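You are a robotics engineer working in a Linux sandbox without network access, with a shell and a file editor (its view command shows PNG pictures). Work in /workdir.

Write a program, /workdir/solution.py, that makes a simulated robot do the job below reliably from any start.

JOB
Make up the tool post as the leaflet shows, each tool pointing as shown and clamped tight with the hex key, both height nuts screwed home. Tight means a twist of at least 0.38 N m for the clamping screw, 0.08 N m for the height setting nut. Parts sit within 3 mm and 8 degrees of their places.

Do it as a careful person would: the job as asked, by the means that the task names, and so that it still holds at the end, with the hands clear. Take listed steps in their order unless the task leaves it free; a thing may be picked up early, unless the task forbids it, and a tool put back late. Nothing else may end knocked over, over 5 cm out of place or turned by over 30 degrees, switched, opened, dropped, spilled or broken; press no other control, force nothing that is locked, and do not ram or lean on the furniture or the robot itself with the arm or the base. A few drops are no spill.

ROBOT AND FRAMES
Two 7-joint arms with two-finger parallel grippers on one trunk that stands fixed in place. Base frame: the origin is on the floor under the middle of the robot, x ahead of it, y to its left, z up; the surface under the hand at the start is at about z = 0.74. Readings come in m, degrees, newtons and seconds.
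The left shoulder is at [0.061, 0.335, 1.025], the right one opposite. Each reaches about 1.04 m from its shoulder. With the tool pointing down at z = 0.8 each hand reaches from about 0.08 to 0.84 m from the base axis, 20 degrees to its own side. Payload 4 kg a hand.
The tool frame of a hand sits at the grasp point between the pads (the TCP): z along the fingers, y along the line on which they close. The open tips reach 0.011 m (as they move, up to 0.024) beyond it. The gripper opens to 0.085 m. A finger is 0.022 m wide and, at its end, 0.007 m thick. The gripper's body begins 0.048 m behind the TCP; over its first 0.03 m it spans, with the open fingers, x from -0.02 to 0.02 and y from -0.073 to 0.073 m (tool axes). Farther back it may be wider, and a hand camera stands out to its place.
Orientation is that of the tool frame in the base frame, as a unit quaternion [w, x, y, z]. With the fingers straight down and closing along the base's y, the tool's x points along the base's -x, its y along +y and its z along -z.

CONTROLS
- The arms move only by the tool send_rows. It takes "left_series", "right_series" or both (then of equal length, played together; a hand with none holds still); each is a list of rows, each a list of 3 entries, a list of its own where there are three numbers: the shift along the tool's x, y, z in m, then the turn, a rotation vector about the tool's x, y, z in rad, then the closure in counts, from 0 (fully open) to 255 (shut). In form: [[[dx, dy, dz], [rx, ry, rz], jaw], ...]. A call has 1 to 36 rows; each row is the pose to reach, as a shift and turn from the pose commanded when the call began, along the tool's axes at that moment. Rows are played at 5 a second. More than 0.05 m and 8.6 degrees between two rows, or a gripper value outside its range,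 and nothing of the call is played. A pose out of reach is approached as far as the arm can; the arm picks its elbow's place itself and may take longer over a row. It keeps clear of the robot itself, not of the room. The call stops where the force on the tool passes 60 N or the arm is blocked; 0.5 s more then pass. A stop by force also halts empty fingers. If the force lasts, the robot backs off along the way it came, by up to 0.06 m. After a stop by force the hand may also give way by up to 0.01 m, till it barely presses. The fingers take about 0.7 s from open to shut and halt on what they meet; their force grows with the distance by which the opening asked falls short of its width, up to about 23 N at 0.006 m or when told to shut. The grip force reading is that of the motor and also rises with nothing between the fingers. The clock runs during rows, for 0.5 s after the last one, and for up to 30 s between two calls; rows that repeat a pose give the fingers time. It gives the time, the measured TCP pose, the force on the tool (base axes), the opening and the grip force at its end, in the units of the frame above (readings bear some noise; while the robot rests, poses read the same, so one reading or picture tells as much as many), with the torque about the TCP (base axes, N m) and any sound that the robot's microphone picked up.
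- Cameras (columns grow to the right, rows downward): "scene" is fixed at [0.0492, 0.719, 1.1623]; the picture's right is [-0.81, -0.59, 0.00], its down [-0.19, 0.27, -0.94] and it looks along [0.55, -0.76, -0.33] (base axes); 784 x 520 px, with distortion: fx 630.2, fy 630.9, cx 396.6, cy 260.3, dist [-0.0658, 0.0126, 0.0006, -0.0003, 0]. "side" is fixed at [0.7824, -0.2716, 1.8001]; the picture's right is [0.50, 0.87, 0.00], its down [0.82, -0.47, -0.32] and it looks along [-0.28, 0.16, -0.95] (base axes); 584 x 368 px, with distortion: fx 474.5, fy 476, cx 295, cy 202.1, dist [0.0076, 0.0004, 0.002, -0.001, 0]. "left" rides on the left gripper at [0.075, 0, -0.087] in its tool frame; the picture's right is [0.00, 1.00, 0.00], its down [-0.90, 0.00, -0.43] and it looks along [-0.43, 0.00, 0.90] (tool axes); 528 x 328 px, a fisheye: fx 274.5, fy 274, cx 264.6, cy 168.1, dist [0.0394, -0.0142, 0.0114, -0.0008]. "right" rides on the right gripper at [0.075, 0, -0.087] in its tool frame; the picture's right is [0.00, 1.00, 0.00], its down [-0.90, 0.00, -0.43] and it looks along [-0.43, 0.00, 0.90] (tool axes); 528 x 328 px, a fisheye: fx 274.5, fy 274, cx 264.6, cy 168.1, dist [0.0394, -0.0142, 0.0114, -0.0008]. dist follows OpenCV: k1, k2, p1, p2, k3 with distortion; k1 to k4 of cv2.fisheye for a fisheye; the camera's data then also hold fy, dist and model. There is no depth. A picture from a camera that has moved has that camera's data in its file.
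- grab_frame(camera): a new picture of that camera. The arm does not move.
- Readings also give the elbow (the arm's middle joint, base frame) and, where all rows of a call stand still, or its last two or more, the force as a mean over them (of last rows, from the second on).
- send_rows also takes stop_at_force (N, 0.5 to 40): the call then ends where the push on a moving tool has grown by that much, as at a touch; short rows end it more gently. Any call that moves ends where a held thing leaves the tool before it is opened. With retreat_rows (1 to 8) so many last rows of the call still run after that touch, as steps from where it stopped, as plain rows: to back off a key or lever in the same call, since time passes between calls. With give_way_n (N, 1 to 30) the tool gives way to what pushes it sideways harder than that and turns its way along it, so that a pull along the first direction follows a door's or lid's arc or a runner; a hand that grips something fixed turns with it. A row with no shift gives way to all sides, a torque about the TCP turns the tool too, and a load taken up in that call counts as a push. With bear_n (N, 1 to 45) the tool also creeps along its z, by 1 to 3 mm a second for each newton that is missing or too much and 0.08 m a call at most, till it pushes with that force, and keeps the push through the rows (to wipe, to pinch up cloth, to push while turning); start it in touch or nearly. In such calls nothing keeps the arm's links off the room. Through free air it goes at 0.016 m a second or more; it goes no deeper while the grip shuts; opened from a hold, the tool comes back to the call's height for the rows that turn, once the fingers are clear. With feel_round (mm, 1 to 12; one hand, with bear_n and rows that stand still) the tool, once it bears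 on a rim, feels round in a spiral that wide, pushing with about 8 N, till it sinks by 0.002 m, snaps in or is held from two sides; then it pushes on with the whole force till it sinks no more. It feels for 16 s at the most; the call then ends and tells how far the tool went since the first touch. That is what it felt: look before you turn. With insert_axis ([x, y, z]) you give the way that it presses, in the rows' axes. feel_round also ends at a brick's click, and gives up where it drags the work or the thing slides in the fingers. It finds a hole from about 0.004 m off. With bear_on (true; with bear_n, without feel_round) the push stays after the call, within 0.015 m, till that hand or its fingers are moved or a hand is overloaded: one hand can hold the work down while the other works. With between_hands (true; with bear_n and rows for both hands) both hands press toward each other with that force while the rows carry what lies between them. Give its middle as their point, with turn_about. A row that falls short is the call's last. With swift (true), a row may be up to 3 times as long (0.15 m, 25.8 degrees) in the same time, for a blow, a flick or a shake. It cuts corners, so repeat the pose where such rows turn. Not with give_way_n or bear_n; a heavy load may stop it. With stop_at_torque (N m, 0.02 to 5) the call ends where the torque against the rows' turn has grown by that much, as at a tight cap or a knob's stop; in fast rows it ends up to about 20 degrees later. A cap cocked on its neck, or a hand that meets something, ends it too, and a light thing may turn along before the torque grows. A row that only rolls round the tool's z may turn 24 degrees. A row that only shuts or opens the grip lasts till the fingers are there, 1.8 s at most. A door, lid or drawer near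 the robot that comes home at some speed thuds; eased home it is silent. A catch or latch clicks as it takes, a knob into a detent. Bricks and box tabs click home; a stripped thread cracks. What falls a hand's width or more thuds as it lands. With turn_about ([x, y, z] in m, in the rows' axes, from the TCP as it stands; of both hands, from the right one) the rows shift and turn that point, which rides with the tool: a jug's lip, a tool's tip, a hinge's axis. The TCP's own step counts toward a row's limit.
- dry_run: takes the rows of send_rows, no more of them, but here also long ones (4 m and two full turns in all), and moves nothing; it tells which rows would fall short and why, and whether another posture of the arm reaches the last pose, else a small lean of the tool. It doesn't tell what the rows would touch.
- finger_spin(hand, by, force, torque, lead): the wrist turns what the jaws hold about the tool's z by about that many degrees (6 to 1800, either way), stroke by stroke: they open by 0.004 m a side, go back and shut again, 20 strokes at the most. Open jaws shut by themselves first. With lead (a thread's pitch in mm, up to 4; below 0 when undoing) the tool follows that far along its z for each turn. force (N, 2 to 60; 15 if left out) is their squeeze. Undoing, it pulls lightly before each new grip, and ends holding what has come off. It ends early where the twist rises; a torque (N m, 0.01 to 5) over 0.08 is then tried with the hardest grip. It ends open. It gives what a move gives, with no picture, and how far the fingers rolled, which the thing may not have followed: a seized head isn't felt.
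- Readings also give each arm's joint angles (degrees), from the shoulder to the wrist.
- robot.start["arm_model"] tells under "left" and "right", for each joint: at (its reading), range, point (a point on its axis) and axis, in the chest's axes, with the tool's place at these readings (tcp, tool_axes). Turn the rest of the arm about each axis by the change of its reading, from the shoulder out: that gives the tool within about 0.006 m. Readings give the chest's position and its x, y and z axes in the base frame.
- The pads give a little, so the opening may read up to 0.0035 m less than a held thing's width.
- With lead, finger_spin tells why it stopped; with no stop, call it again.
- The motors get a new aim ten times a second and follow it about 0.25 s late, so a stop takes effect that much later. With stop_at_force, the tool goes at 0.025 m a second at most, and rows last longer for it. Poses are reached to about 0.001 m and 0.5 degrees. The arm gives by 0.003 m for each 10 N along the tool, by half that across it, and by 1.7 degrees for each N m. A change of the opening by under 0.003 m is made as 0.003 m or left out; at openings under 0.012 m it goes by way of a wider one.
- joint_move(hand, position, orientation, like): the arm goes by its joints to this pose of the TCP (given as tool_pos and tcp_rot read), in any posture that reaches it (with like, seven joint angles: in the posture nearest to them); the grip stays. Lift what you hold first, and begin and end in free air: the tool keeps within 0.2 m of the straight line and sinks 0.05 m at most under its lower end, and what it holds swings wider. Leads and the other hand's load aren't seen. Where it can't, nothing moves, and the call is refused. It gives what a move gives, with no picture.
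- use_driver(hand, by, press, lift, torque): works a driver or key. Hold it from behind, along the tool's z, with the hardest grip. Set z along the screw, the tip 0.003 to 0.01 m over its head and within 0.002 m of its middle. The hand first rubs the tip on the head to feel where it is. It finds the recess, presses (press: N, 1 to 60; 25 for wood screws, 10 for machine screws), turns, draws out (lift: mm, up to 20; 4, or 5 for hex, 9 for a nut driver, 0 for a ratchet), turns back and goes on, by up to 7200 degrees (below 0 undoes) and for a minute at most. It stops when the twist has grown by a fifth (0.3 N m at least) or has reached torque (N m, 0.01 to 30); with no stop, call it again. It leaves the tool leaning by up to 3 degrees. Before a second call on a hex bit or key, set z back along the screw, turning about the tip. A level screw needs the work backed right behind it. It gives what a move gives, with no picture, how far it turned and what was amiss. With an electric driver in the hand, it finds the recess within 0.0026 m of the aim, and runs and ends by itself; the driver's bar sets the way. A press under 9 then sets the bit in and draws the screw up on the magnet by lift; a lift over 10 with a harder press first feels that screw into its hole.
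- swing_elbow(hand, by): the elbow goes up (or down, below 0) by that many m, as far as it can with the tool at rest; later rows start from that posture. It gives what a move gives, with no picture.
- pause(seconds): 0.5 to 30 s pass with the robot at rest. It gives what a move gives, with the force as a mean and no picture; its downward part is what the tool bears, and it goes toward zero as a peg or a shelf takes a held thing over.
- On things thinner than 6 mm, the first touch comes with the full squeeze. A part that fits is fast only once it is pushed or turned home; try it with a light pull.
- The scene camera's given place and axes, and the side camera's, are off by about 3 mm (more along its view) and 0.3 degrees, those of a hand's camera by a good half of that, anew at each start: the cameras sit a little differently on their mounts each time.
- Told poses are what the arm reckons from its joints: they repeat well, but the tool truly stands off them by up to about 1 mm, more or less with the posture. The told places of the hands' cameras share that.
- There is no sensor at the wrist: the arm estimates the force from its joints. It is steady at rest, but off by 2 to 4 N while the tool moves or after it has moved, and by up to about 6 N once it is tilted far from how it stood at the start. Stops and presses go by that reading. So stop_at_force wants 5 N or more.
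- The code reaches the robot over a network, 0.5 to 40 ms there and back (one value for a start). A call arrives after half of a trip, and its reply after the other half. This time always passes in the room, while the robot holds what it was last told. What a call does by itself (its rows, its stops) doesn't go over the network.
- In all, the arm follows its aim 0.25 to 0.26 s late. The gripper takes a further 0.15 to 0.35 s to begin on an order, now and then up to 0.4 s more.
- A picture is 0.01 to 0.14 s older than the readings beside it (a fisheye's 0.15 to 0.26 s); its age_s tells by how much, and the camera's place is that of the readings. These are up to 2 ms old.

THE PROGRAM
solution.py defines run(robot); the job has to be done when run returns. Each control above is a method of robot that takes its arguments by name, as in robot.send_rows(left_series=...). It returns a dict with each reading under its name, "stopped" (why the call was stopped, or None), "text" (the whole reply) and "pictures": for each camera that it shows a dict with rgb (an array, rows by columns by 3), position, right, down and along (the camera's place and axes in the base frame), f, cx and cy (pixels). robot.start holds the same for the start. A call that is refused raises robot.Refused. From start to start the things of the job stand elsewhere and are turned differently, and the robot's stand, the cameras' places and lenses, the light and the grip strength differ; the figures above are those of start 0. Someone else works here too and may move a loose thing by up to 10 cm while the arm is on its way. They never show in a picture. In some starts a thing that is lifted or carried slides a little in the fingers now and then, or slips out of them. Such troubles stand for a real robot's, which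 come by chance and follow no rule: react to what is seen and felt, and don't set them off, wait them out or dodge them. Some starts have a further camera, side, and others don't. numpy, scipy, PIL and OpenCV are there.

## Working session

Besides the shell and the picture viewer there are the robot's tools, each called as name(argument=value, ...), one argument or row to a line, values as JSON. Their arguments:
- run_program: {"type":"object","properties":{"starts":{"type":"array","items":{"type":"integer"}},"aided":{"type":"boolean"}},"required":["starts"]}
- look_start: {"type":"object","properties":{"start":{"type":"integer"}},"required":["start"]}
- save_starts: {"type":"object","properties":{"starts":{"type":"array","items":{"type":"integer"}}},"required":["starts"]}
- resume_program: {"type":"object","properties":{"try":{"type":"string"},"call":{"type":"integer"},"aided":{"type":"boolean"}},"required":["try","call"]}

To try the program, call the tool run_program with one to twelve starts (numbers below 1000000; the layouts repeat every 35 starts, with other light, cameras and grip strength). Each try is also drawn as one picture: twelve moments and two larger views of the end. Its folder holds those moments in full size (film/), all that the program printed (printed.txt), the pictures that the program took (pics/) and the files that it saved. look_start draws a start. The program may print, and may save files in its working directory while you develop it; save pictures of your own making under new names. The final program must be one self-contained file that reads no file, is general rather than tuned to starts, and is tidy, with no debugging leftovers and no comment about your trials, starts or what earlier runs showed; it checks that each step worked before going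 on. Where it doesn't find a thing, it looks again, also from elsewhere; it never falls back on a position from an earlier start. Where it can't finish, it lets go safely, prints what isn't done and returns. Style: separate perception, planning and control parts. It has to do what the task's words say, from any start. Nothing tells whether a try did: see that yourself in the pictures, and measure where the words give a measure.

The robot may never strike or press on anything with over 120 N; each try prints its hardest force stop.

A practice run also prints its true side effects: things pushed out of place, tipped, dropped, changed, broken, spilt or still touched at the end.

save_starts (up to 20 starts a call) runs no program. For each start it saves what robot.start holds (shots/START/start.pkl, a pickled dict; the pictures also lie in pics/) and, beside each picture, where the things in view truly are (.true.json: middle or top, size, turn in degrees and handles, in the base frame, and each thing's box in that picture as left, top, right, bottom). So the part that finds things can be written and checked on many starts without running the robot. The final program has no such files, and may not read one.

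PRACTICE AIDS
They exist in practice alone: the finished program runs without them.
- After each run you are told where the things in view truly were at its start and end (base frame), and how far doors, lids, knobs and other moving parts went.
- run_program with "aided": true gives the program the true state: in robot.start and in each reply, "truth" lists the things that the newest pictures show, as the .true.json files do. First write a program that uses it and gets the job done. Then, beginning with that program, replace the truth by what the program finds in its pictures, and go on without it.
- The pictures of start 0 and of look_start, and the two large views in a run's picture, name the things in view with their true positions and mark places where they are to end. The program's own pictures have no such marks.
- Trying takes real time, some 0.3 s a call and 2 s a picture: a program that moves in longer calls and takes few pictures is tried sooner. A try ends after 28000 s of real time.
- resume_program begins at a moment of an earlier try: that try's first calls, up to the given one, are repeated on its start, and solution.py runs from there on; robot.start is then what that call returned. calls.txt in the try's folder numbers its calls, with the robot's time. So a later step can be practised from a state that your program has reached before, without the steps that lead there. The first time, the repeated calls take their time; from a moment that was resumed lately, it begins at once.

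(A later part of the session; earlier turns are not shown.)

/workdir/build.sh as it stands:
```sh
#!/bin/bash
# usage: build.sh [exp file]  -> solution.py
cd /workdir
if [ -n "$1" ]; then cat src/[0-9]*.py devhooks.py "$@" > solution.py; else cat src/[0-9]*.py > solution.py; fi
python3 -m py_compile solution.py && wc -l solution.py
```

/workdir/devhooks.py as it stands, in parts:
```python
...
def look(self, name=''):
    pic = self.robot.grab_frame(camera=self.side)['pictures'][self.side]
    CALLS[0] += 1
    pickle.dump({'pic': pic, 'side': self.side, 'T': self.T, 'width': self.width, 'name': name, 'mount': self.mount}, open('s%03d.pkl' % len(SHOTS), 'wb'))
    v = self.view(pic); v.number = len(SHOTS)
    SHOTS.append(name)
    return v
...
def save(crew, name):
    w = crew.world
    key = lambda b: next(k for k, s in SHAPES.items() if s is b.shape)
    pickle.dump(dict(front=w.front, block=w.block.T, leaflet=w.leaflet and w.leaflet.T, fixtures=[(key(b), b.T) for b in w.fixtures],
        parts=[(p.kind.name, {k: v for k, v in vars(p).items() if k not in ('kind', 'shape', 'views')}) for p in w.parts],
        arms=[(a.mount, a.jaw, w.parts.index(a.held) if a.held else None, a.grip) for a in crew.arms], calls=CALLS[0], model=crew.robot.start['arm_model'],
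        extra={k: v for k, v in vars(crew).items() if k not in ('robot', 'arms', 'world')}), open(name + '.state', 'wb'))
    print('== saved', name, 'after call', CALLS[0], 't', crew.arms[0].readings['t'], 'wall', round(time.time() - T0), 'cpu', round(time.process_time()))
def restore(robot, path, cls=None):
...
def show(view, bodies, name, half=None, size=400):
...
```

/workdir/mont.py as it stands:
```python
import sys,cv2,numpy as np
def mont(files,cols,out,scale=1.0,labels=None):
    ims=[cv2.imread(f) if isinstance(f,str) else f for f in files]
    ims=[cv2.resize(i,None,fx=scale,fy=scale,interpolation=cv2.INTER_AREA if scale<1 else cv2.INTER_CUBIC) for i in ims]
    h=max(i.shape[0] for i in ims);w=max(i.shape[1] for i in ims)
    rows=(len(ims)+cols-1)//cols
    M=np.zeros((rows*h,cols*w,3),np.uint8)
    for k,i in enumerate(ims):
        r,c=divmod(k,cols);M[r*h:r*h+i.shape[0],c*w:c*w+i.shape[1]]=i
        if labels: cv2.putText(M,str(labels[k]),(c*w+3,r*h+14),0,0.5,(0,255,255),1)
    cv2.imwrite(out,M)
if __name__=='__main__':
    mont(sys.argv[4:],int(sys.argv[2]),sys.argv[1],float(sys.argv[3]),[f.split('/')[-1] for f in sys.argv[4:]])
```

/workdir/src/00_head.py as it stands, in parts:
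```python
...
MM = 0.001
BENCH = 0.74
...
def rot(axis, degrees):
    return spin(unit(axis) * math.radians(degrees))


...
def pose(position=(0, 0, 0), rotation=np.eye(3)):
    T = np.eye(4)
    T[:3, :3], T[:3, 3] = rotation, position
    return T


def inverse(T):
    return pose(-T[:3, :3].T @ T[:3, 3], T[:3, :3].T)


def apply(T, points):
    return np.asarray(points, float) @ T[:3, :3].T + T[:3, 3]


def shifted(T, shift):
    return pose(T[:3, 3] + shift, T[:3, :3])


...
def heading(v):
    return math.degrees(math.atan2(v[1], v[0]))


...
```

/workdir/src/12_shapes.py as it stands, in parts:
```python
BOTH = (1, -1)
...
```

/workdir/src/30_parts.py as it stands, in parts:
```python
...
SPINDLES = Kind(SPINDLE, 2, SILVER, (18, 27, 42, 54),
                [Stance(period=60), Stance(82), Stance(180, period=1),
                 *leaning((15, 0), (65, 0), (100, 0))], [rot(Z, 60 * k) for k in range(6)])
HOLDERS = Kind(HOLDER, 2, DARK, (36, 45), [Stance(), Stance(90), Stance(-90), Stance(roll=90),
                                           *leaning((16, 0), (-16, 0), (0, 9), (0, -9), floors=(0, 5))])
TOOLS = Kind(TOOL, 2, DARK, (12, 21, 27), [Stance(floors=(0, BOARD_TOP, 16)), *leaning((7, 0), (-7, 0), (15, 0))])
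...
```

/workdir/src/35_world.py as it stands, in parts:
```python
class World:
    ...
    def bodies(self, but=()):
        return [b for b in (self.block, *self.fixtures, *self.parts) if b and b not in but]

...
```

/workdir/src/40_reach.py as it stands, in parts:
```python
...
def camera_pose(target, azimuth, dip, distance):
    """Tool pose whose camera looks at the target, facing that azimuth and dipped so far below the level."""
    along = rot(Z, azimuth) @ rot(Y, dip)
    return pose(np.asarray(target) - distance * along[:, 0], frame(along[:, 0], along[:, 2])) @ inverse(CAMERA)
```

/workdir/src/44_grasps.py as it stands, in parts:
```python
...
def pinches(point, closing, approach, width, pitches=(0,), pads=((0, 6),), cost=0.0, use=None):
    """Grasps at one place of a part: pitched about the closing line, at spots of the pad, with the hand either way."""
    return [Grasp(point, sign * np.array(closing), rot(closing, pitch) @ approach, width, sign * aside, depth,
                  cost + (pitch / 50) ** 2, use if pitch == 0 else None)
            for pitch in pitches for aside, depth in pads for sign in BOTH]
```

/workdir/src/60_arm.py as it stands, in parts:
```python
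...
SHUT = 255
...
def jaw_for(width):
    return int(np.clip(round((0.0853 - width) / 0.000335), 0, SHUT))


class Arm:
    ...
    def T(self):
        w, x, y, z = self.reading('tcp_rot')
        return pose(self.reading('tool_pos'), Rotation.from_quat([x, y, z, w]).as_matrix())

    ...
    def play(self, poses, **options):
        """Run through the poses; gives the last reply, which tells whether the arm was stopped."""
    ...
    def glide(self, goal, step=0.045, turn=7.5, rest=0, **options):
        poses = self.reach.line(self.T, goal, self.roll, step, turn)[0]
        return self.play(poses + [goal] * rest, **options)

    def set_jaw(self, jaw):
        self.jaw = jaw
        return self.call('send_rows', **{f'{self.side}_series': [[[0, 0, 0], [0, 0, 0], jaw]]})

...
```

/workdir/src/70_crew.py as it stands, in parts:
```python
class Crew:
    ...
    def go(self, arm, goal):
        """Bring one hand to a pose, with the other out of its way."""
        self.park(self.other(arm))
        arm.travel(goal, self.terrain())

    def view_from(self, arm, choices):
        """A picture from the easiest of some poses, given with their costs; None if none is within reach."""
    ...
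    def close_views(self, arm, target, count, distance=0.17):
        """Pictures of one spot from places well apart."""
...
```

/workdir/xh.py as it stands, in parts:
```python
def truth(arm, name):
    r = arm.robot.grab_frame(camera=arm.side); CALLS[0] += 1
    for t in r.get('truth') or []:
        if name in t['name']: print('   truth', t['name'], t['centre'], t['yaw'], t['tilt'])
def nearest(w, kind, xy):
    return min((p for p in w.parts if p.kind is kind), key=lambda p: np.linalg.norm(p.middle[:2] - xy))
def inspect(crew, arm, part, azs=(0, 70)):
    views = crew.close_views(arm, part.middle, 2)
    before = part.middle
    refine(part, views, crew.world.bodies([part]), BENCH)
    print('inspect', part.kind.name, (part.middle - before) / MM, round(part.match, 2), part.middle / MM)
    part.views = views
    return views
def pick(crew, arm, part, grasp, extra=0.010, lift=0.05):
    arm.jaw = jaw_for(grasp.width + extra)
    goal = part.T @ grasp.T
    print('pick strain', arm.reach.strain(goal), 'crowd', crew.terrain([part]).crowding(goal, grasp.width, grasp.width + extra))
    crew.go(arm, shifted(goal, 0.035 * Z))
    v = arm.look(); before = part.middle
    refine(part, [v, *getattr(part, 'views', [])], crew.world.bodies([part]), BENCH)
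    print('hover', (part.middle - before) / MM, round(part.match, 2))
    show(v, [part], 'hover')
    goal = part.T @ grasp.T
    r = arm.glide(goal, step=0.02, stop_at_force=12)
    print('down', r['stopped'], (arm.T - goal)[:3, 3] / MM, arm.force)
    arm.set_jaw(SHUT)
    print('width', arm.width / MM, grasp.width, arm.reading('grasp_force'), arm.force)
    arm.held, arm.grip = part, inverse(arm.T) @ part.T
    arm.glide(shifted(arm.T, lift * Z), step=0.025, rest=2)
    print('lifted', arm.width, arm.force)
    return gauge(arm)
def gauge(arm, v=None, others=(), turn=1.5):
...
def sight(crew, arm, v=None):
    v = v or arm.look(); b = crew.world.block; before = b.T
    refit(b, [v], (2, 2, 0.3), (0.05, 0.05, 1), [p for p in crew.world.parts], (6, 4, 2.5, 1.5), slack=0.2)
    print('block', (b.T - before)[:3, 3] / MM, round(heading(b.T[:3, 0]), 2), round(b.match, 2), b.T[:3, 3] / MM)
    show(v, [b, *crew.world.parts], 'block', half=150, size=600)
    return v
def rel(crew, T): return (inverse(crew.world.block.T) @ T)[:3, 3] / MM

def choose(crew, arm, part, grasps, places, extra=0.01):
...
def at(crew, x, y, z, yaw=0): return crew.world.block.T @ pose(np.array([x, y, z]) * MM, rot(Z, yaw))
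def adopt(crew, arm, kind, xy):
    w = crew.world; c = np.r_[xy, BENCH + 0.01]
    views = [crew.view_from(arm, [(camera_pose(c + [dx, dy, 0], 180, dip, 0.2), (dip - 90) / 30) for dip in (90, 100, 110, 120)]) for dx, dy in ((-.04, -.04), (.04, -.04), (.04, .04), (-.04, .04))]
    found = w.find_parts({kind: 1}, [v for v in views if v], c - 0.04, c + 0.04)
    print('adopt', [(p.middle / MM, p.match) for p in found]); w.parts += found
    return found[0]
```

resume_program(
  try="015_start0",
  call=137,
  aided=true,
)

```text
start 0: the program crashed; ended at 248 s after 26 calls; force stops 0; side effects: none; picture: runs/016_start0/film.png
truly, at the start (base frame, m): locking plunger middle [0.632, -0.467, 0.748], turned -72.0 degrees; cam spindle middle [0.452, -0.312, 0.762], turned 132.0 degrees; spare tool holder middle [0.464, -0.202, 0.773], turned 150.0 degrees; spare turning tool middle [0.689, -0.305, 0.755], turned 101.0 degrees; locking plunger middle [0.728, 0.095, 0.748], turned -130.0 degrees; cam spindle middle [0.58, 0.175, 0.773], turned -90.0 degrees; spare tool holder middle [0.521, 0.354, 0.768], turned 85.0 degrees; spare turning tool middle [0.676, 0.309, 0.755], turned 155.0 degrees; clamping screw middle [0.582, -0.258, 0.765], turned -89.0 degrees; clamping screw middle [0.595, -0.309, 0.754], turned 133.0 degrees; height setting nut middle [0.485, -0.386, 0.755], turned 1.0 degrees; clamping screw middle [0.58, 0.23, 0.765], turned -90.0 degrees; clamping screw middle [0.612, 0.281, 0.754], turned -158.0 degrees; height setting nut middle [0.645, 0.1, 0.755], turned 53.0 degrees; large hex key middle [0.482, -0.057, 0.759], turned -95.0 degrees; second holder board middle [0.605, 0.225, 0.759], turned -90.0 degrees
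truly, at the end (base frame, m): cam spindle middle [0.452, -0.312, 0.762], turned 132.0 degrees; spare tool holder middle [0.464, -0.202, 0.773], turned 150.0 degrees; spare turning tool middle [0.689, -0.305, 0.755], turned 101.0 degrees; locking plunger middle [0.655, 0.021, 0.793], turned 91.0 degrees; cam spindle middle [0.58, 0.175, 0.773], turned -90.0 degrees; spare tool holder middle [0.521, 0.354, 0.768], turned 85.0 degrees; spare turning tool middle [0.676, 0.309, 0.755], turned 155.0 degrees; clamping screw middle [0.582, -0.258, 0.765], turned -89.0 degrees; clamping screw middle [0.595, -0.309, 0.754], turned 133.0 degrees; height setting nut middle [0.485, -0.386, 0.755], turned 1.0 degrees; clamping screw middle [0.58, 0.23, 0.765], turned -90.0 degrees; clamping screw middle [0.612, 0.281, 0.754], turned -158.0 degrees; height setting nut middle [0.645, 0.1, 0.755], turned 53.0 degrees; tool post block middle [0.655, -0.02, 0.781], turned -90.0 degrees; tool post leaflet middle [0.862, 0.017, 0.873], turned -89.0 degrees; hex key rest middle [0.482, -0.057, 0.748], turned -95.0 degrees
inspect spindle [-0.28  0.31  0.05] 0.67 [579.86 175.6  772.67]
cost 0.14
pick strain 0.0 crowd 0.0
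hover [0.14 0.07 0.02] 0.64
down None [-0.49  0.11  0.08] [ 1.8 -1.3 -1. ]
width 14.0 0.013900000000000001 23.0 [ 1.9 -2.  -1.3]
  # 152 220.2 send_rows ['stopped in row 4 (left hand): the held thing left the tool']
lifted 0.0 [ 0.5 -0.5 -2.3]
gauge [ 0.09  0.19 -0.04] [ 0.3   1.28 -0.01] 0.25
block [-0.37  0.14 -0.55] 0.03 0.75 [654.99 -19.5  739.63]
gauge [-1.17 -0.81 -0.16] [ 0.74  1.27 -0.  ] 0.09
aim err [-0.17 21.09 78.19] [ 1.  -0.6 -1.2]
  # 159 244.8 send_rows ['the left tool went since the first touch: [0.0014, 0.0018, -0.0001]']
after [ 1.32 22.93 40.17] [-0.7 -5.7  5.2]
block [-0.03  0.04 -0.87] -0.01 0.77 [654.96 -19.46 738.75]
   truth cam spindle [0.452, -0.312, 0.762] 132.0 0
   truth cam spindle [0.58, 0.175, 0.773] -90.0 0
adopt []
Traceback (most recent call last):
  File "solution.py", line 1538, in run
    part = nearest(w, SPINDLES, xy) if side == 1 else adopt(crew, arm, SPINDLES, xy)
                                                      ~~~~~^^^^^^^^^^^^^^^^^^^^^^^^^
  File "solution.py", line 1533, in adopt
    return found[0]
           ~~~~~^^^
IndexError: list index out of range
```

```bash
cd /workdir && ls runs/016_start0/pics runs/016_start0; python3 mont.py v/a.png 4 0.8 $(ls runs/016_start0/pics/*.png | tail -12)
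```

```text
runs/016_start0:
calls.txt
film
film.png
o0149_hover.png
o0153_held.png
o0157_block.png
o0157_held.png
o0162_block.png
pics
printed.txt
s000.pkl
s001.pkl
s002.pkl
s003.pkl
s004.pkl
s005.pkl
solution.py

runs/016_start0/pics:
169_left.json
169_left.png
174_left.json
174_left.png
178_left.json
178_left.png
183_left.json
183_left.png
187_left.json
187_left.png
191_left.json
191_left.png
197_left.json
197_left.png
198_left.json
198_left.png
```

View /workdir/v/a.png

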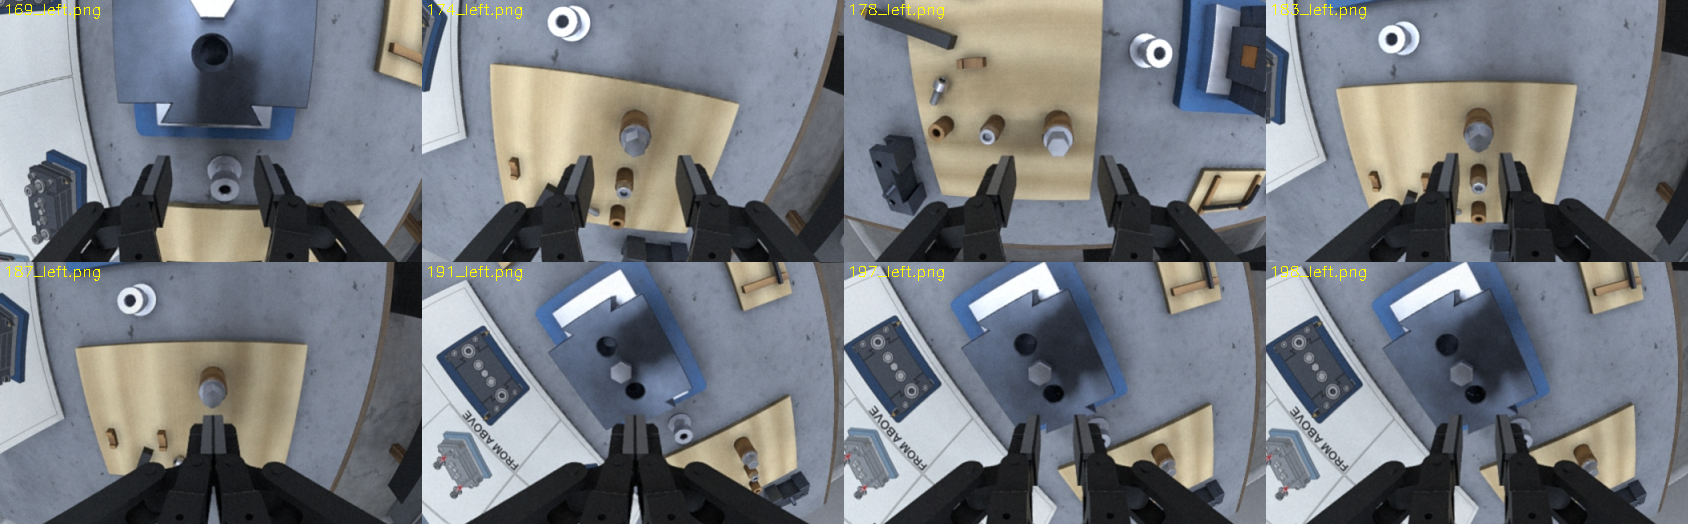

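```bash
cd /workdir && sed -n 1,400p runs/016_start0/calls.txt | tail -28 | head -18; cat > e4.py <<'EOF'

def run(robot):
    crew = restore(robot, 'runs/015_start0/plungers.state'); w = crew.world; L, R = crew.arms
    arm = L; arm.jaw = SHUT
    print(arm.T[:3, 3] / MM, arm.width)
    show(arm.look(), [nearest(w, SPINDLES, (0.58, 0.175))], 'grip')
    for k in range(8):
        arm.glide(shifted(arm.T, 0.004 * Z), rest=2)
        print(arm.T[:3, 3] / MM, arm.width / MM, arm.force)
    truth(arm, 'spindle')
EOF
./build.sh xh.py e4.py
```

```text
136 201.2 s grab_frame
137 201.3 s grab_frame
138 202.5 s send_rows
139 203.8 s send_rows
140 204.9 s send_rows
141 204.9 s grab_frame
142 205.9 s send_rows
143 208.7 s send_rows
144 209.8 s send_rows
145 209.8 s grab_frame
146 211.7 s send_rows
147 214.8 s send_rows
148 216.0 s send_rows
149 216.0 s grab_frame
150 218.1 s send_rows
151 219.2 s send_rows
152 220.2 s send_rows
153 220.2 s grab_frame
1543 solution.py
```

resume_program(
  try="016_start0",
  call=151,
  aided=true,
)

```text
start 0: the program ran to its end; ended at 228 s after 10 calls; force stops 0; side effects: post cam is still touched; picture: runs/017_start0/film.png
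truly, at the start (base frame, m): locking plunger middle [0.632, -0.467, 0.748], turned -72.0 degrees; cam spindle middle [0.452, -0.312, 0.762], turned 132.0 degrees; spare tool holder middle [0.464, -0.202, 0.773], turned 150.0 degrees; spare turning tool middle [0.689, -0.305, 0.755], turned 101.0 degrees; locking plunger middle [0.728, 0.095, 0.748], turned -130.0 degrees; cam spindle middle [0.58, 0.175, 0.773], turned -90.0 degrees; spare tool holder middle [0.521, 0.354, 0.768], turned 85.0 degrees; spare turning tool middle [0.676, 0.309, 0.755], turned 155.0 degrees; clamping screw middle [0.582, -0.258, 0.765], turned -89.0 degrees; clamping screw middle [0.595, -0.309, 0.754], turned 133.0 degrees; height setting nut middle [0.485, -0.386, 0.755], turned 1.0 degrees; clamping screw middle [0.58, 0.23, 0.765], turned -90.0 degrees; clamping screw middle [0.612, 0.281, 0.754], turned -158.0 degrees; height setting nut middle [0.645, 0.1, 0.755], turned 53.0 degrees; large hex key middle [0.482, -0.057, 0.759], turned -95.0 degrees; second holder board middle [0.605, 0.225, 0.759], turned -90.0 degrees
truly, at the end (base frame, m): cam spindle middle [0.452, -0.312, 0.762], turned 132.0 degrees; spare tool holder middle [0.464, -0.202, 0.773], turned 150.0 degrees; spare turning tool middle [0.689, -0.305, 0.755], turned 101.0 degrees; locking plunger middle [0.655, 0.021, 0.793], turned 91.0 degrees; cam spindle middle [0.58, 0.175, 0.805], turned -90.0 degrees; spare tool holder middle [0.521, 0.354, 0.768], turned 85.0 degrees; spare turning tool middle [0.676, 0.309, 0.755], turned 155.0 degrees; clamping screw middle [0.582, -0.258, 0.765], turned -89.0 degrees; clamping screw middle [0.595, -0.309, 0.754], turned 133.0 degrees; height setting nut middle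 [0.485, -0.386, 0.755], turned 1.0 degrees; clamping screw middle [0.58, 0.23, 0.765], turned -90.0 degrees; clamping screw middle [0.612, 0.281, 0.754], turned -158.0 degrees; height setting nut middle [0.645, 0.1, 0.755], turned 53.0 degrees; second holder board middle [0.605, 0.225, 0.759], turned -90.0 degrees; tool post block middle [0.655, -0.02, 0.781], turned -90.0 degrees; hex key rest middle [0.482, -0.057, 0.748], turned -95.0 degrees
[579.3 176.  811. ] 0.014
[579.1 175.9 814.7] 14.0 [ 0.9 -1.9 -2.4]
[579.6 175.7 818.9] 14.0 [ 1.4 -1.4 -3.4]
[579.5 176.1 822.7] 14.0 [ 1.  -1.  -3.9]
[579.6 175.5 826.8] 14.0 [ 0.5 -0.8 -3.2]
[579.6 175.9 830.9] 14.0 [ 0.6  0.1 -2.6]
[580.2 176.6 834.9] 14.0 [ 0.8  0.  -3.2]
[580.2 175.7 839.1] 14.0 [ 0.9  0.8 -3.8]
[580. 176. 843.] 14.0 [ 1.6 -0.2 -3.6]
   truth cam spindle [0.452, -0.312, 0.762] 132.0 0
   truth cam spindle [0.58, 0.175, 0.805] -90.0 0
```

```bash
cd /workdir && python3 - <<'EOF'
s=open('xh.py').read()
s=s.replace("    arm.glide(shifted(arm.T, lift * Z), step=0.025, rest=2)\n","    arm.play([shifted(arm.T, z * MM * Z) for z in (2, 5, 9, 13, 17, 22, 28, 38, 50, 50, 50)])\n")
a=s.index("    views = [crew.view_from(arm, [(camera_pose(c +"); b=s.index("    found = w.find_parts")
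s=s[:a]+"    views = crew.close_views(arm, c, 4, 0.2)\n"+s[b:]
open('xh.py','w').write(s)
EOF
./build.sh xh.py e3.py
```

```text
1573 solution.py
```

resume_program(
  try="015_start0",
  call=137,
  aided=true,
)

```text
start 0: the program ran to its end; ended at 394 s after 123 calls; force stops 0; side effects: none; picture: runs/018_start0/film.png
truly, at the start (base frame, m): locking plunger middle [0.632, -0.467, 0.748], turned -72.0 degrees; cam spindle middle [0.452, -0.312, 0.762], turned 132.0 degrees; spare tool holder middle [0.464, -0.202, 0.773], turned 150.0 degrees; spare turning tool middle [0.689, -0.305, 0.755], turned 101.0 degrees; locking plunger middle [0.728, 0.095, 0.748], turned -130.0 degrees; cam spindle middle [0.58, 0.175, 0.773], turned -90.0 degrees; spare tool holder middle [0.521, 0.354, 0.768], turned 85.0 degrees; spare turning tool middle [0.676, 0.309, 0.755], turned 155.0 degrees; clamping screw middle [0.582, -0.258, 0.765], turned -89.0 degrees; clamping screw middle [0.595, -0.309, 0.754], turned 133.0 degrees; height setting nut middle [0.485, -0.386, 0.755], turned 1.0 degrees; clamping screw middle [0.58, 0.23, 0.765], turned -90.0 degrees; clamping screw middle [0.612, 0.281, 0.754], turned -158.0 degrees; height setting nut middle [0.645, 0.1, 0.755], turned 53.0 degrees; large hex key middle [0.482, -0.057, 0.759], turned -95.0 degrees; second holder board middle [0.605, 0.225, 0.759], turned -90.0 degrees
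truly, at the end (base frame, m): cam spindle middle [0.655, -0.041, 0.81], turned 120.0 degrees; spare tool holder middle [0.655, -0.08, 0.798], turned -90.0 degrees; spare turning tool middle [0.689, -0.305, 0.755], turned 101.0 degrees; cam spindle middle [0.655, 0.001, 0.81], turned -119.0 degrees; spare tool holder middle [0.655, 0.04, 0.798], turned 90.0 degrees; spare turning tool middle [0.676, 0.309, 0.755], turned 155.0 degrees; clamping screw middle [0.582, -0.258, 0.765], turned -89.0 degrees; clamping screw middle [0.595, -0.309, 0.754], turned 133.0 degrees; height setting nut middle [0.485, -0.386, 0.755], turned 1.0 degrees; clamping screw middle [0.58, 0.23, 0.765], turned -90.0 degrees; clamping screw middle [0.612, 0.281, 0.754], turned -158.0 degrees; height setting nut middle [0.645, 0.1, 0.755], turned 53.0 degrees; tool post block middle [0.655, -0.02, 0.781], turned -90.0 degrees; hex key rest middle [0.482, -0.057, 0.748], turned -95.0 degrees; large hex key middle [0.482, -0.057, 0.759], turned -95.0 degrees; first holder board middle [0.607, -0.253, 0.759], turned -89.0 degrees
9.0 0
== saved spindles after call 202 t 294.9 wall 69 cpu 7
inspect holder [-0.32  0.26  1.33] 0.64 [521.04 354.1  767.47]
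cost 0.04
pick strain 0.0373761776810314 crowd 0.0
hover [ 0.17 -0.01  0.02] 0.69
down None [-0.39  0.6  -0.86] [ 1.  -0.3 -2.1]
width 7.5 0.0073 23.1 [ 0.9 -0.3 -1.9]
lifted 0.0075 [ 2.  -1.1 -8.7]
gauge [ 0.23  0.27 -0.03] [ 0.23 -0.43  0.27] 0.77
block [-0.06  0.19 -0.37] -0.21 0.64 [655.09 -19.79 738.28]
gauge [ 1.41 -0.32  0.52] [0.28 4.43 0.54] 0.78
aim err [-0.31 59.82 79.34] [ 2.6 -1.4 -8.1]
== saved holderupleft after call 223 t 325.8 wall 89 cpu 10
  # 224 331.7 send_rows ['the left tool went since the first touch: [0.0001, -0.0006, -0.0154]', 'stopped in row 10 (left hand): it sank and bears again, or is held from two sides']
after [ 0.06 60.82 36.42] [ 3.  -1.1 -5.2]
block [0.08 0.17 1.16] -0.03 0.69 [655.16 -19.62 739.43]
   truth spare tool holder [0.464, -0.202, 0.773] 150.0 9
   truth spare tool holder [0.655, 0.04, 0.803] 90.0 1
   truth second holder board [0.605, 0.225, 0.759] -90.0 0
[ 0.04 59.53 31.11]
block [-0.31  0.07  0.01] -0.18 0.68 [654.85 -19.55 739.44]
   truth spare tool holder [0.464, -0.202, 0.773] 150.0 9
   truth spare tool holder [0.655, 0.04, 0.798] 90.0 0
   truth second holder board [0.605, 0.225, 0.759] -90.0 0
inspect holder [-0.33  0.66 -0.83] 0.7 [ 464.42 -202.44  773.52]
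cost 0.83
pick strain 0.8342899565747118 crowd 0.0
hover [-0.06 -0.06  0.16] 0.71
down None [-0.53  0.04 -0.31] [ 1.5 -0.5 -0.2]
width 7.5 0.0073 22.8 [ 1.5 -0.2  0.1]
lifted 0.0075 [ 0.8  0.8 -5.9]
gauge [-0.49  0.2   0.19] [ 0.02 -0.69 -0.09] 0.7
block [ 0.27 -0.59 -0.29] 0.11 0.71 [655.13 -20.14 739.16]
gauge [-0.45  0.64  0.15] [-0.22  1.85  0.96] 0.72
aim err [ -0.36 -60.62  79.36] [-0.3  0.4 -6.2]
== saved holderupright after call 252 t 370.3 wall 124 cpu 12
  # 253 390.2 send_rows ['the right tool went since the first touch: [0.0004, 0.0004, 0.0001]']
after [ -0.25 -60.96  34.67] [1.9 1.1 3.3]
block [ 0.15 -0.01  0.86] 0.12 0.76 [655.28 -20.15 740.01]
   truth spare tool holder [0.655, -0.08, 0.8] -90.0 2
   truth spare tool holder [0.655, 0.04, 0.798] 90.0 0
   truth first holder board [0.607, -0.253, 0.759] -89.0 0
[ -0.05 -59.41  30.96]
block [0.02 0.1  0.64] 0.14 0.78 [655.3  -20.05 740.66]
   truth spare tool holder [0.655, -0.08, 0.798] -90.0 0
   truth spare tool holder [0.655, 0.04, 0.798] 90.0 0
   truth first holder board [0.607, -0.253, 0.759] -89.0 0
== saved holders after call 260 t 393.8 wall 154 cpu 12
```

```bash
cd /workdir && head -32 runs/018_start0/printed.txt; python3 mont.py v/a.png 4 0.7 runs/018_start0/o*{held,block}.png
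```

```text
inspect spindle [-0.08  1.03  0.05] 0.68 [580.06 176.32 772.67]
cost 0.14
pick strain 0.0 crowd 0.0
hover [-0.   -0.17  0.  ] 0.65
down None [-0.74 -0.27 -0.3 ] [ 1.2 -1.  -1.8]
width 14.0 0.013900000000000001 22.9 [ 0.7 -1.3 -1.7]
lifted 0.014 [ 1.6 -1.6 -3.2]
gauge [-0.26  0.43  0.76] [-0.35  0.82  0.79] 0.58
block [-0.1  -0.17 -0.29] 0.02 0.75 [655.26 -19.81 739.88]
gauge [-1.02 -0.26  0.24] [ 0.26 -0.16  0.09] 0.63
aim err [-0.17 21.26 78.  ] [ 1.2  0.8 -0.6]
  # 159 237.1 send_rows ['the left tool went since the first touch: [-0.001, 0.0008, 0.0]', 'stopped in row 10 (left hand): it sank and bears again, or is held from two sides']
after [ 1.2  22.36 47.04] [ 2.  -0.7 -0.3]
block [-0.17  0.08 -0.81] -0.01 0.75 [655.09 -19.73 739.07]
   truth cam spindle [0.452, -0.312, 0.762] 132.0 0
   truth cam spindle [0.655, 0.001, 0.81] -119.0 0
adopt [(array([ 452.22, -312.02,  762.48]), np.float64(0.661988555852267))]
inspect spindle [-0.18  0.21 -0.81] 0.7 [ 452.04 -311.82  761.67]
cost 0.37
pick strain 0.3659128857873881 crowd 0.0
hover [-0.17  0.18 -0.01] 0.69
down None [-0.74  0.01 -0.5 ] [ 0.3 -0.4  0.6]
width 14.0 0.013900000000000001 22.3 [ 0.6 -0.3  0.5]
lifted 0.014 [-0.4  0.9 -0.7]
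gauge [-1.    0.3   0.19] [ 0.53  0.46 -0.09] 0.72
block [-0.04 -0.42 -0.04] 0.04 0.71 [655.05 -20.16 739.03]
gauge [-0.07 -0.22  0.53] [0.16 0.83 0.29] 0.59
aim err [ -0.1  -20.78  78.07] [ 0.4  0.  -0.6]
  # 198 292.7 send_rows ['the right tool went since the first touch: [0.0007, 0.0011, -0.0002]', 'stopped in row 10 (right hand): it sank and bears again, or is held from two sides']
after [ -0.71 -19.65  47.57] [-0.1 -0.1  0.2]
block [ 0.09  0.17 -0.38] 0.06 0.72 [655.15 -19.98 738.65]
   truth cam spindle [0.655, -0.041, 0.81] 120.0 0
```

View /workdir/v/a.png

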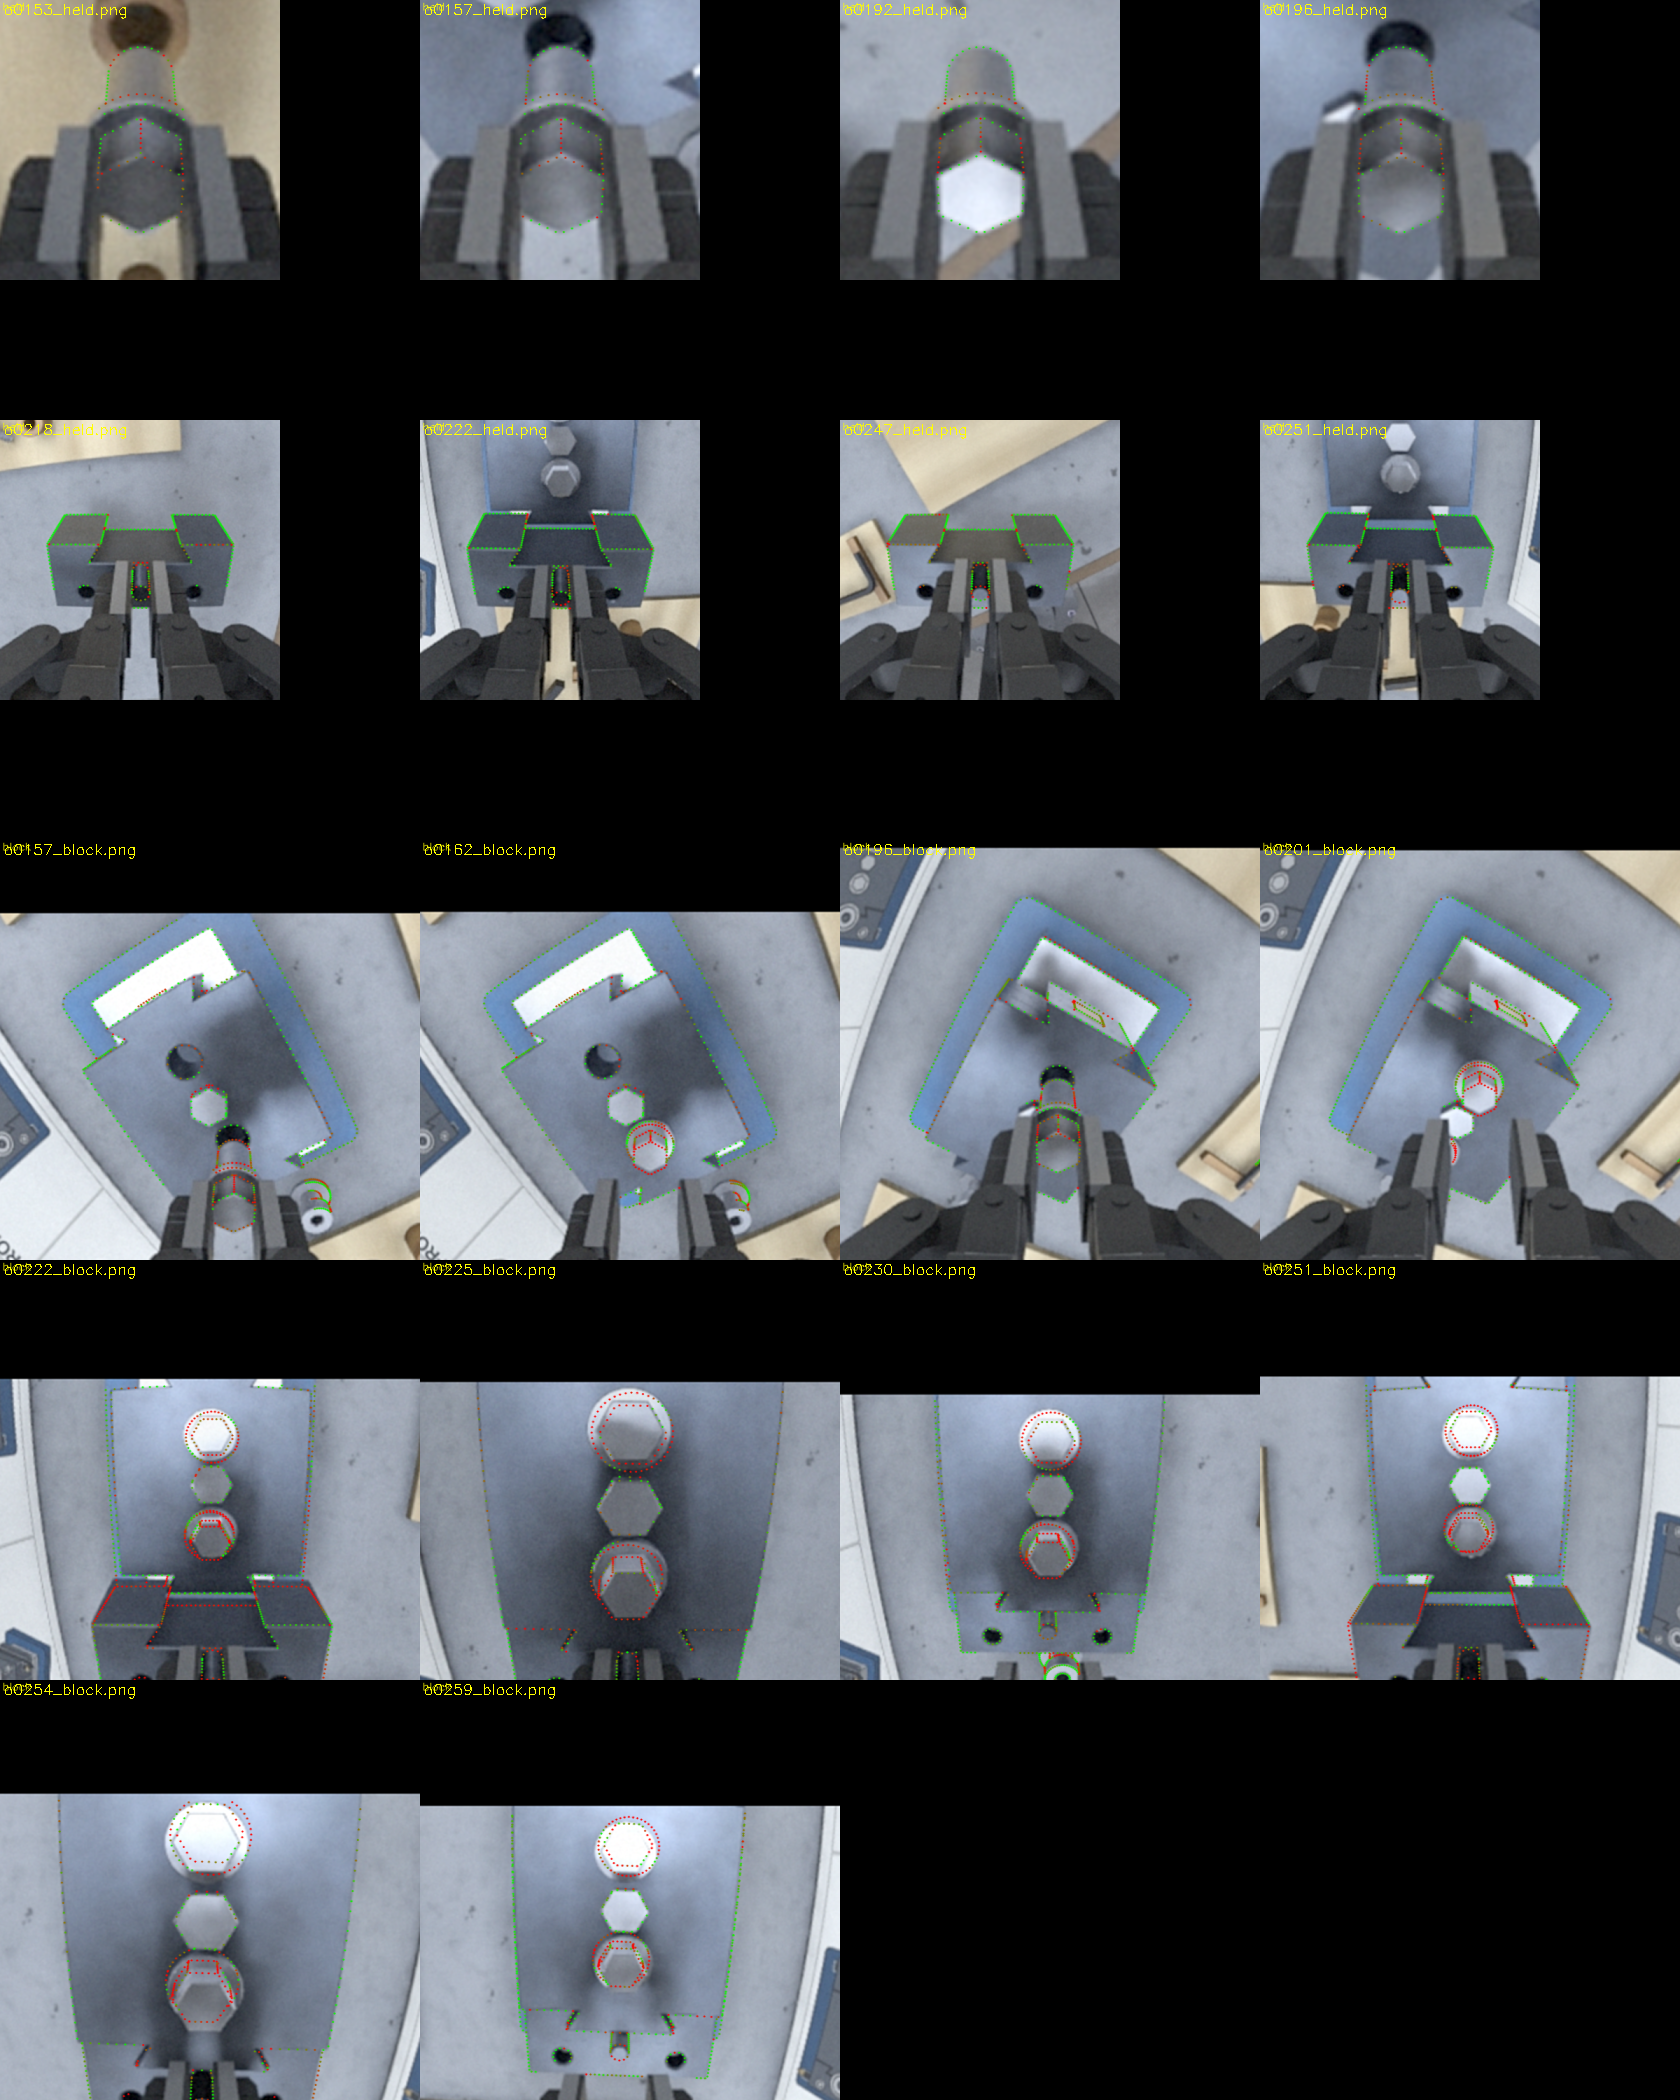

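```bash
cd /workdir && cat > e5.py <<'EOF'

def run(robot):
    crew = restore(robot, 'runs/018_start0/holders.state'); w = crew.world; L, R = crew.arms
    w.block.T = pose(np.r_[w.block.T[:2, 3], BENCH], rot(Z, heading(w.block.T[:3, 0])))
    for side in BOTH:
        nearest(w, HOLDERS, at(crew, 0, side * 60, 0)[:2, 3]).T = at(crew, 0, side * 60, 30, 90 * side)
        nearest(w, SPINDLES, at(crew, 0, side * 21, 0)[:2, 3]).T = at(crew, 0, side * 21, 48)
    for arm, side, xy, gx, off in ((R, -1, (0.689, -0.305), 47, 0), (L, 1, (0.676, 0.309), -50, -13)):
        part = nearest(w, TOOLS, xy)
        inspect(crew, arm, part)
        place = lambda d, dz=0, off=off: at(crew, side * (8 + off), side * (67.5 + d), 38.7 + dz, 0 if side == 1 else 180)
        g, P = choose(crew, arm, part, pinches((gx, 0, 7), Y, -Z, 11.8, (0,), ((0, 5.5),)), [place(18, 1.5)])
        pick(crew, arm, part, g)
        truth(arm, 'turning')
        crew.go(arm, place(22, 1.5) @ inverse(arm.grip))
        v = sight(crew, arm); gauge(arm, v, w.bodies([part])); truth(arm, 'turning')
        arm.glide(place(17, 1.5) @ inverse(arm.grip), rest=2)
        print('aim err', rel(crew, part.T), arm.force)
        save(crew, 'toolup' + arm.side)
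        r = arm.glide(place(0, 1.5) @ inverse(arm.grip), step=0.004, stop_at_force=7)
        print('after', rel(crew, part.T), arm.force); truth(arm, 'turning')
        arm.held = None
        arm.set_jaw(jaw_for(0.02))
        arm.glide(shifted(arm.T, 0.03 * Z), step=0.01, rest=2)
        part.T = place(0)
        v = sight(crew, arm); truth(arm, 'turning')
        if off:
            arm.jaw = SHUT
            push = lambda x, z: pose(apply(at(crew, side * x, side * 67.5, z), [0, 0, 0]), arm.T[:3, :3])
            arm.glide(push(-46 + off - 15, 70 + 24), rest=2)
            arm.glide(push(-46 + off - 15, 40 + 24), step=0.01, stop_at_force=10)
            arm.glide(push(-46 - 11, 40 + 24), step=0.004, stop_at_force=10)
            arm.glide(push(-46 - 15, 70 + 24), step=0.01, rest=2)
            part.T = place(0, 0, 0)
            v = sight(crew, arm); truth(arm, 'turning')
    save(crew, 'tools')
EOF
sed -i 's/(2, 2, 0.3), (0.05, 0.05, 1), \[p for/(2, 2, 0.01), (0.01, 0.01, 1), [p for/' xh.py; ./build.sh xh.py e5.py
```

```text
1569 solution.py
```

resume_program(
  try="018_start0",
  call=260,
  aided=true,
)

```text
start 0: the program crashed; ended at 387 s after 9 calls; force stops 0; side effects: none; picture: runs/019_start0/film.png
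truly, at the start (base frame, m): locking plunger middle [0.632, -0.467, 0.748], turned -72.0 degrees; cam spindle middle [0.452, -0.312, 0.762], turned 132.0 degrees; spare tool holder middle [0.464, -0.202, 0.773], turned 150.0 degrees; spare turning tool middle [0.689, -0.305, 0.755], turned 101.0 degrees; locking plunger middle [0.728, 0.095, 0.748], turned -130.0 degrees; cam spindle middle [0.58, 0.175, 0.773], turned -90.0 degrees; spare tool holder middle [0.521, 0.354, 0.768], turned 85.0 degrees; spare turning tool middle [0.676, 0.309, 0.755], turned 155.0 degrees; clamping screw middle [0.582, -0.258, 0.765], turned -89.0 degrees; clamping screw middle [0.595, -0.309, 0.754], turned 133.0 degrees; height setting nut middle [0.485, -0.386, 0.755], turned 1.0 degrees; clamping screw middle [0.58, 0.23, 0.765], turned -90.0 degrees; clamping screw middle [0.612, 0.281, 0.754], turned -158.0 degrees; height setting nut middle [0.645, 0.1, 0.755], turned 53.0 degrees; large hex key middle [0.482, -0.057, 0.759], turned -95.0 degrees; second holder board middle [0.605, 0.225, 0.759], turned -90.0 degrees
truly, at the end (base frame, m): cam spindle middle [0.655, -0.041, 0.81], turned 121.0 degrees; spare tool holder middle [0.655, -0.081, 0.824], turned -90.0 degrees; spare turning tool middle [0.689, -0.305, 0.755], turned 101.0 degrees; cam spindle middle [0.655, 0.001, 0.81], turned -118.0 degrees; spare tool holder middle [0.656, 0.041, 0.827], turned 90.0 degrees; spare turning tool middle [0.676, 0.309, 0.755], turned 155.0 degrees; clamping screw middle [0.582, -0.258, 0.765], turned -89.0 degrees; clamping screw middle [0.595, -0.309, 0.754], turned 133.0 degrees; height setting nut middle [0.485, -0.386, 0.755], turned 1.0 degrees; clamping screw middle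 [0.58, 0.23, 0.765], turned -90.0 degrees; clamping screw middle [0.612, 0.281, 0.754], turned -158.0 degrees; height setting nut middle [0.645, 0.1, 0.755], turned 53.0 degrees; first holder board middle [0.607, -0.253, 0.759], turned -89.0 degrees; tool post block middle [0.655, -0.02, 0.781], turned -90.0 degrees; large hex key middle [0.482, -0.057, 0.759], turned -95.0 degrees; hex key rest middle [0.482, -0.057, 0.748], turned -95.0 degrees
inspect tool [-0.38  0.1  -0.57] 0.75 [ 689.38 -304.86  754.94]
cost inf
Traceback (most recent call last):
  File "solution.py", line 1545, in run
    g, P = choose(crew, arm, part, pinches((gx, 0, 7), Y, -Z, 11.8, (0,), ((0, 5.5),)), [place(18, 1.5)])
           ~~~~~~^^^^^^^^^^^^^^^^^^^^^^^^^^^^^^^^^^^^^^^^^^^^^^^^^^^^^^^^^^^^^^^^^^^^^^^^^^^^^^^^^^^^^^^^
  File "solution.py", line 1524, in choose
    assert np.isfinite(cost)
           ~~~~~~~~~~~^^^^^^
AssertionError
```

```bash
cd /workdir && diff <(sed -n 215,262p runs/018_start0/calls.txt) <(sed -n 215,262p runs/019_start0/calls.txt) | head -20; head -3 runs/019_start0/calls.txt; sed -n 220,228p runs/019_start0/calls.txt;  sed -n 250,256p runs/019_start0/calls.txt; sed -n 220,228p runs/018_start0/calls.txt; ls runs/019_start0/pics runs/019_start0/film
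```

```text
1,46c1,48
< 215 314.8 s send_rows
< 216 316.1 s send_rows
< 217 318.9 s send_rows
< 218 318.9 s grab_frame
< 219 319.8 s send_rows
< 220 322.6 s send_rows
< 221 324.5 s send_rows
< 222 324.5 s grab_frame
< 223 325.8 s send_rows
< 224 331.7 s send_rows
< 225 331.7 s grab_frame
< 226 331.8 s grab_frame
< 227 332.9 s send_rows
< 228 334.0 s send_rows
< 229 334.0 s grab_frame
< 230 334.1 s grab_frame
< 231 334.2 s grab_frame
< 232 338.4 s send_rows
< 233 340.3 s send_rows
1 4.8 s send_rows
2 6.0 s send_rows
3 12.2 s send_rows
220 326.0 s send_rows
221 327.1 s send_rows
222 327.1 s grab_frame
223 328.4 s send_rows
224 331.3 s send_rows
225 331.3 s grab_frame
226 331.4 s grab_frame
227 332.6 s send_rows
228 333.7 s send_rows
250 368.8 s send_rows
251 368.8 s grab_frame
252 370.1 s send_rows
253 374.0 s send_rows
254 374.0 s grab_frame
255 374.1 s grab_frame
256 375.2 s send_rows
220 322.6 s send_rows
221 324.5 s send_rows
222 324.5 s grab_frame
223 325.8 s send_rows
224 331.7 s send_rows
225 331.7 s grab_frame
226 331.8 s grab_frame
227 332.9 s send_rows
228 334.0 s send_rows
runs/019_start0/film:
00_201s.png
01_213s.png
02_225s.png
03_238s.png
04_251s.png
05_266s.png
06_297s.png
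07_313s.png
08_331s.png
09_349s.png
10_368s.png
11_387s.png

runs/019_start0/pics:
305_right.json
305_right.png
310_right.json
310_right.png
314_right.json
314_right.png
```

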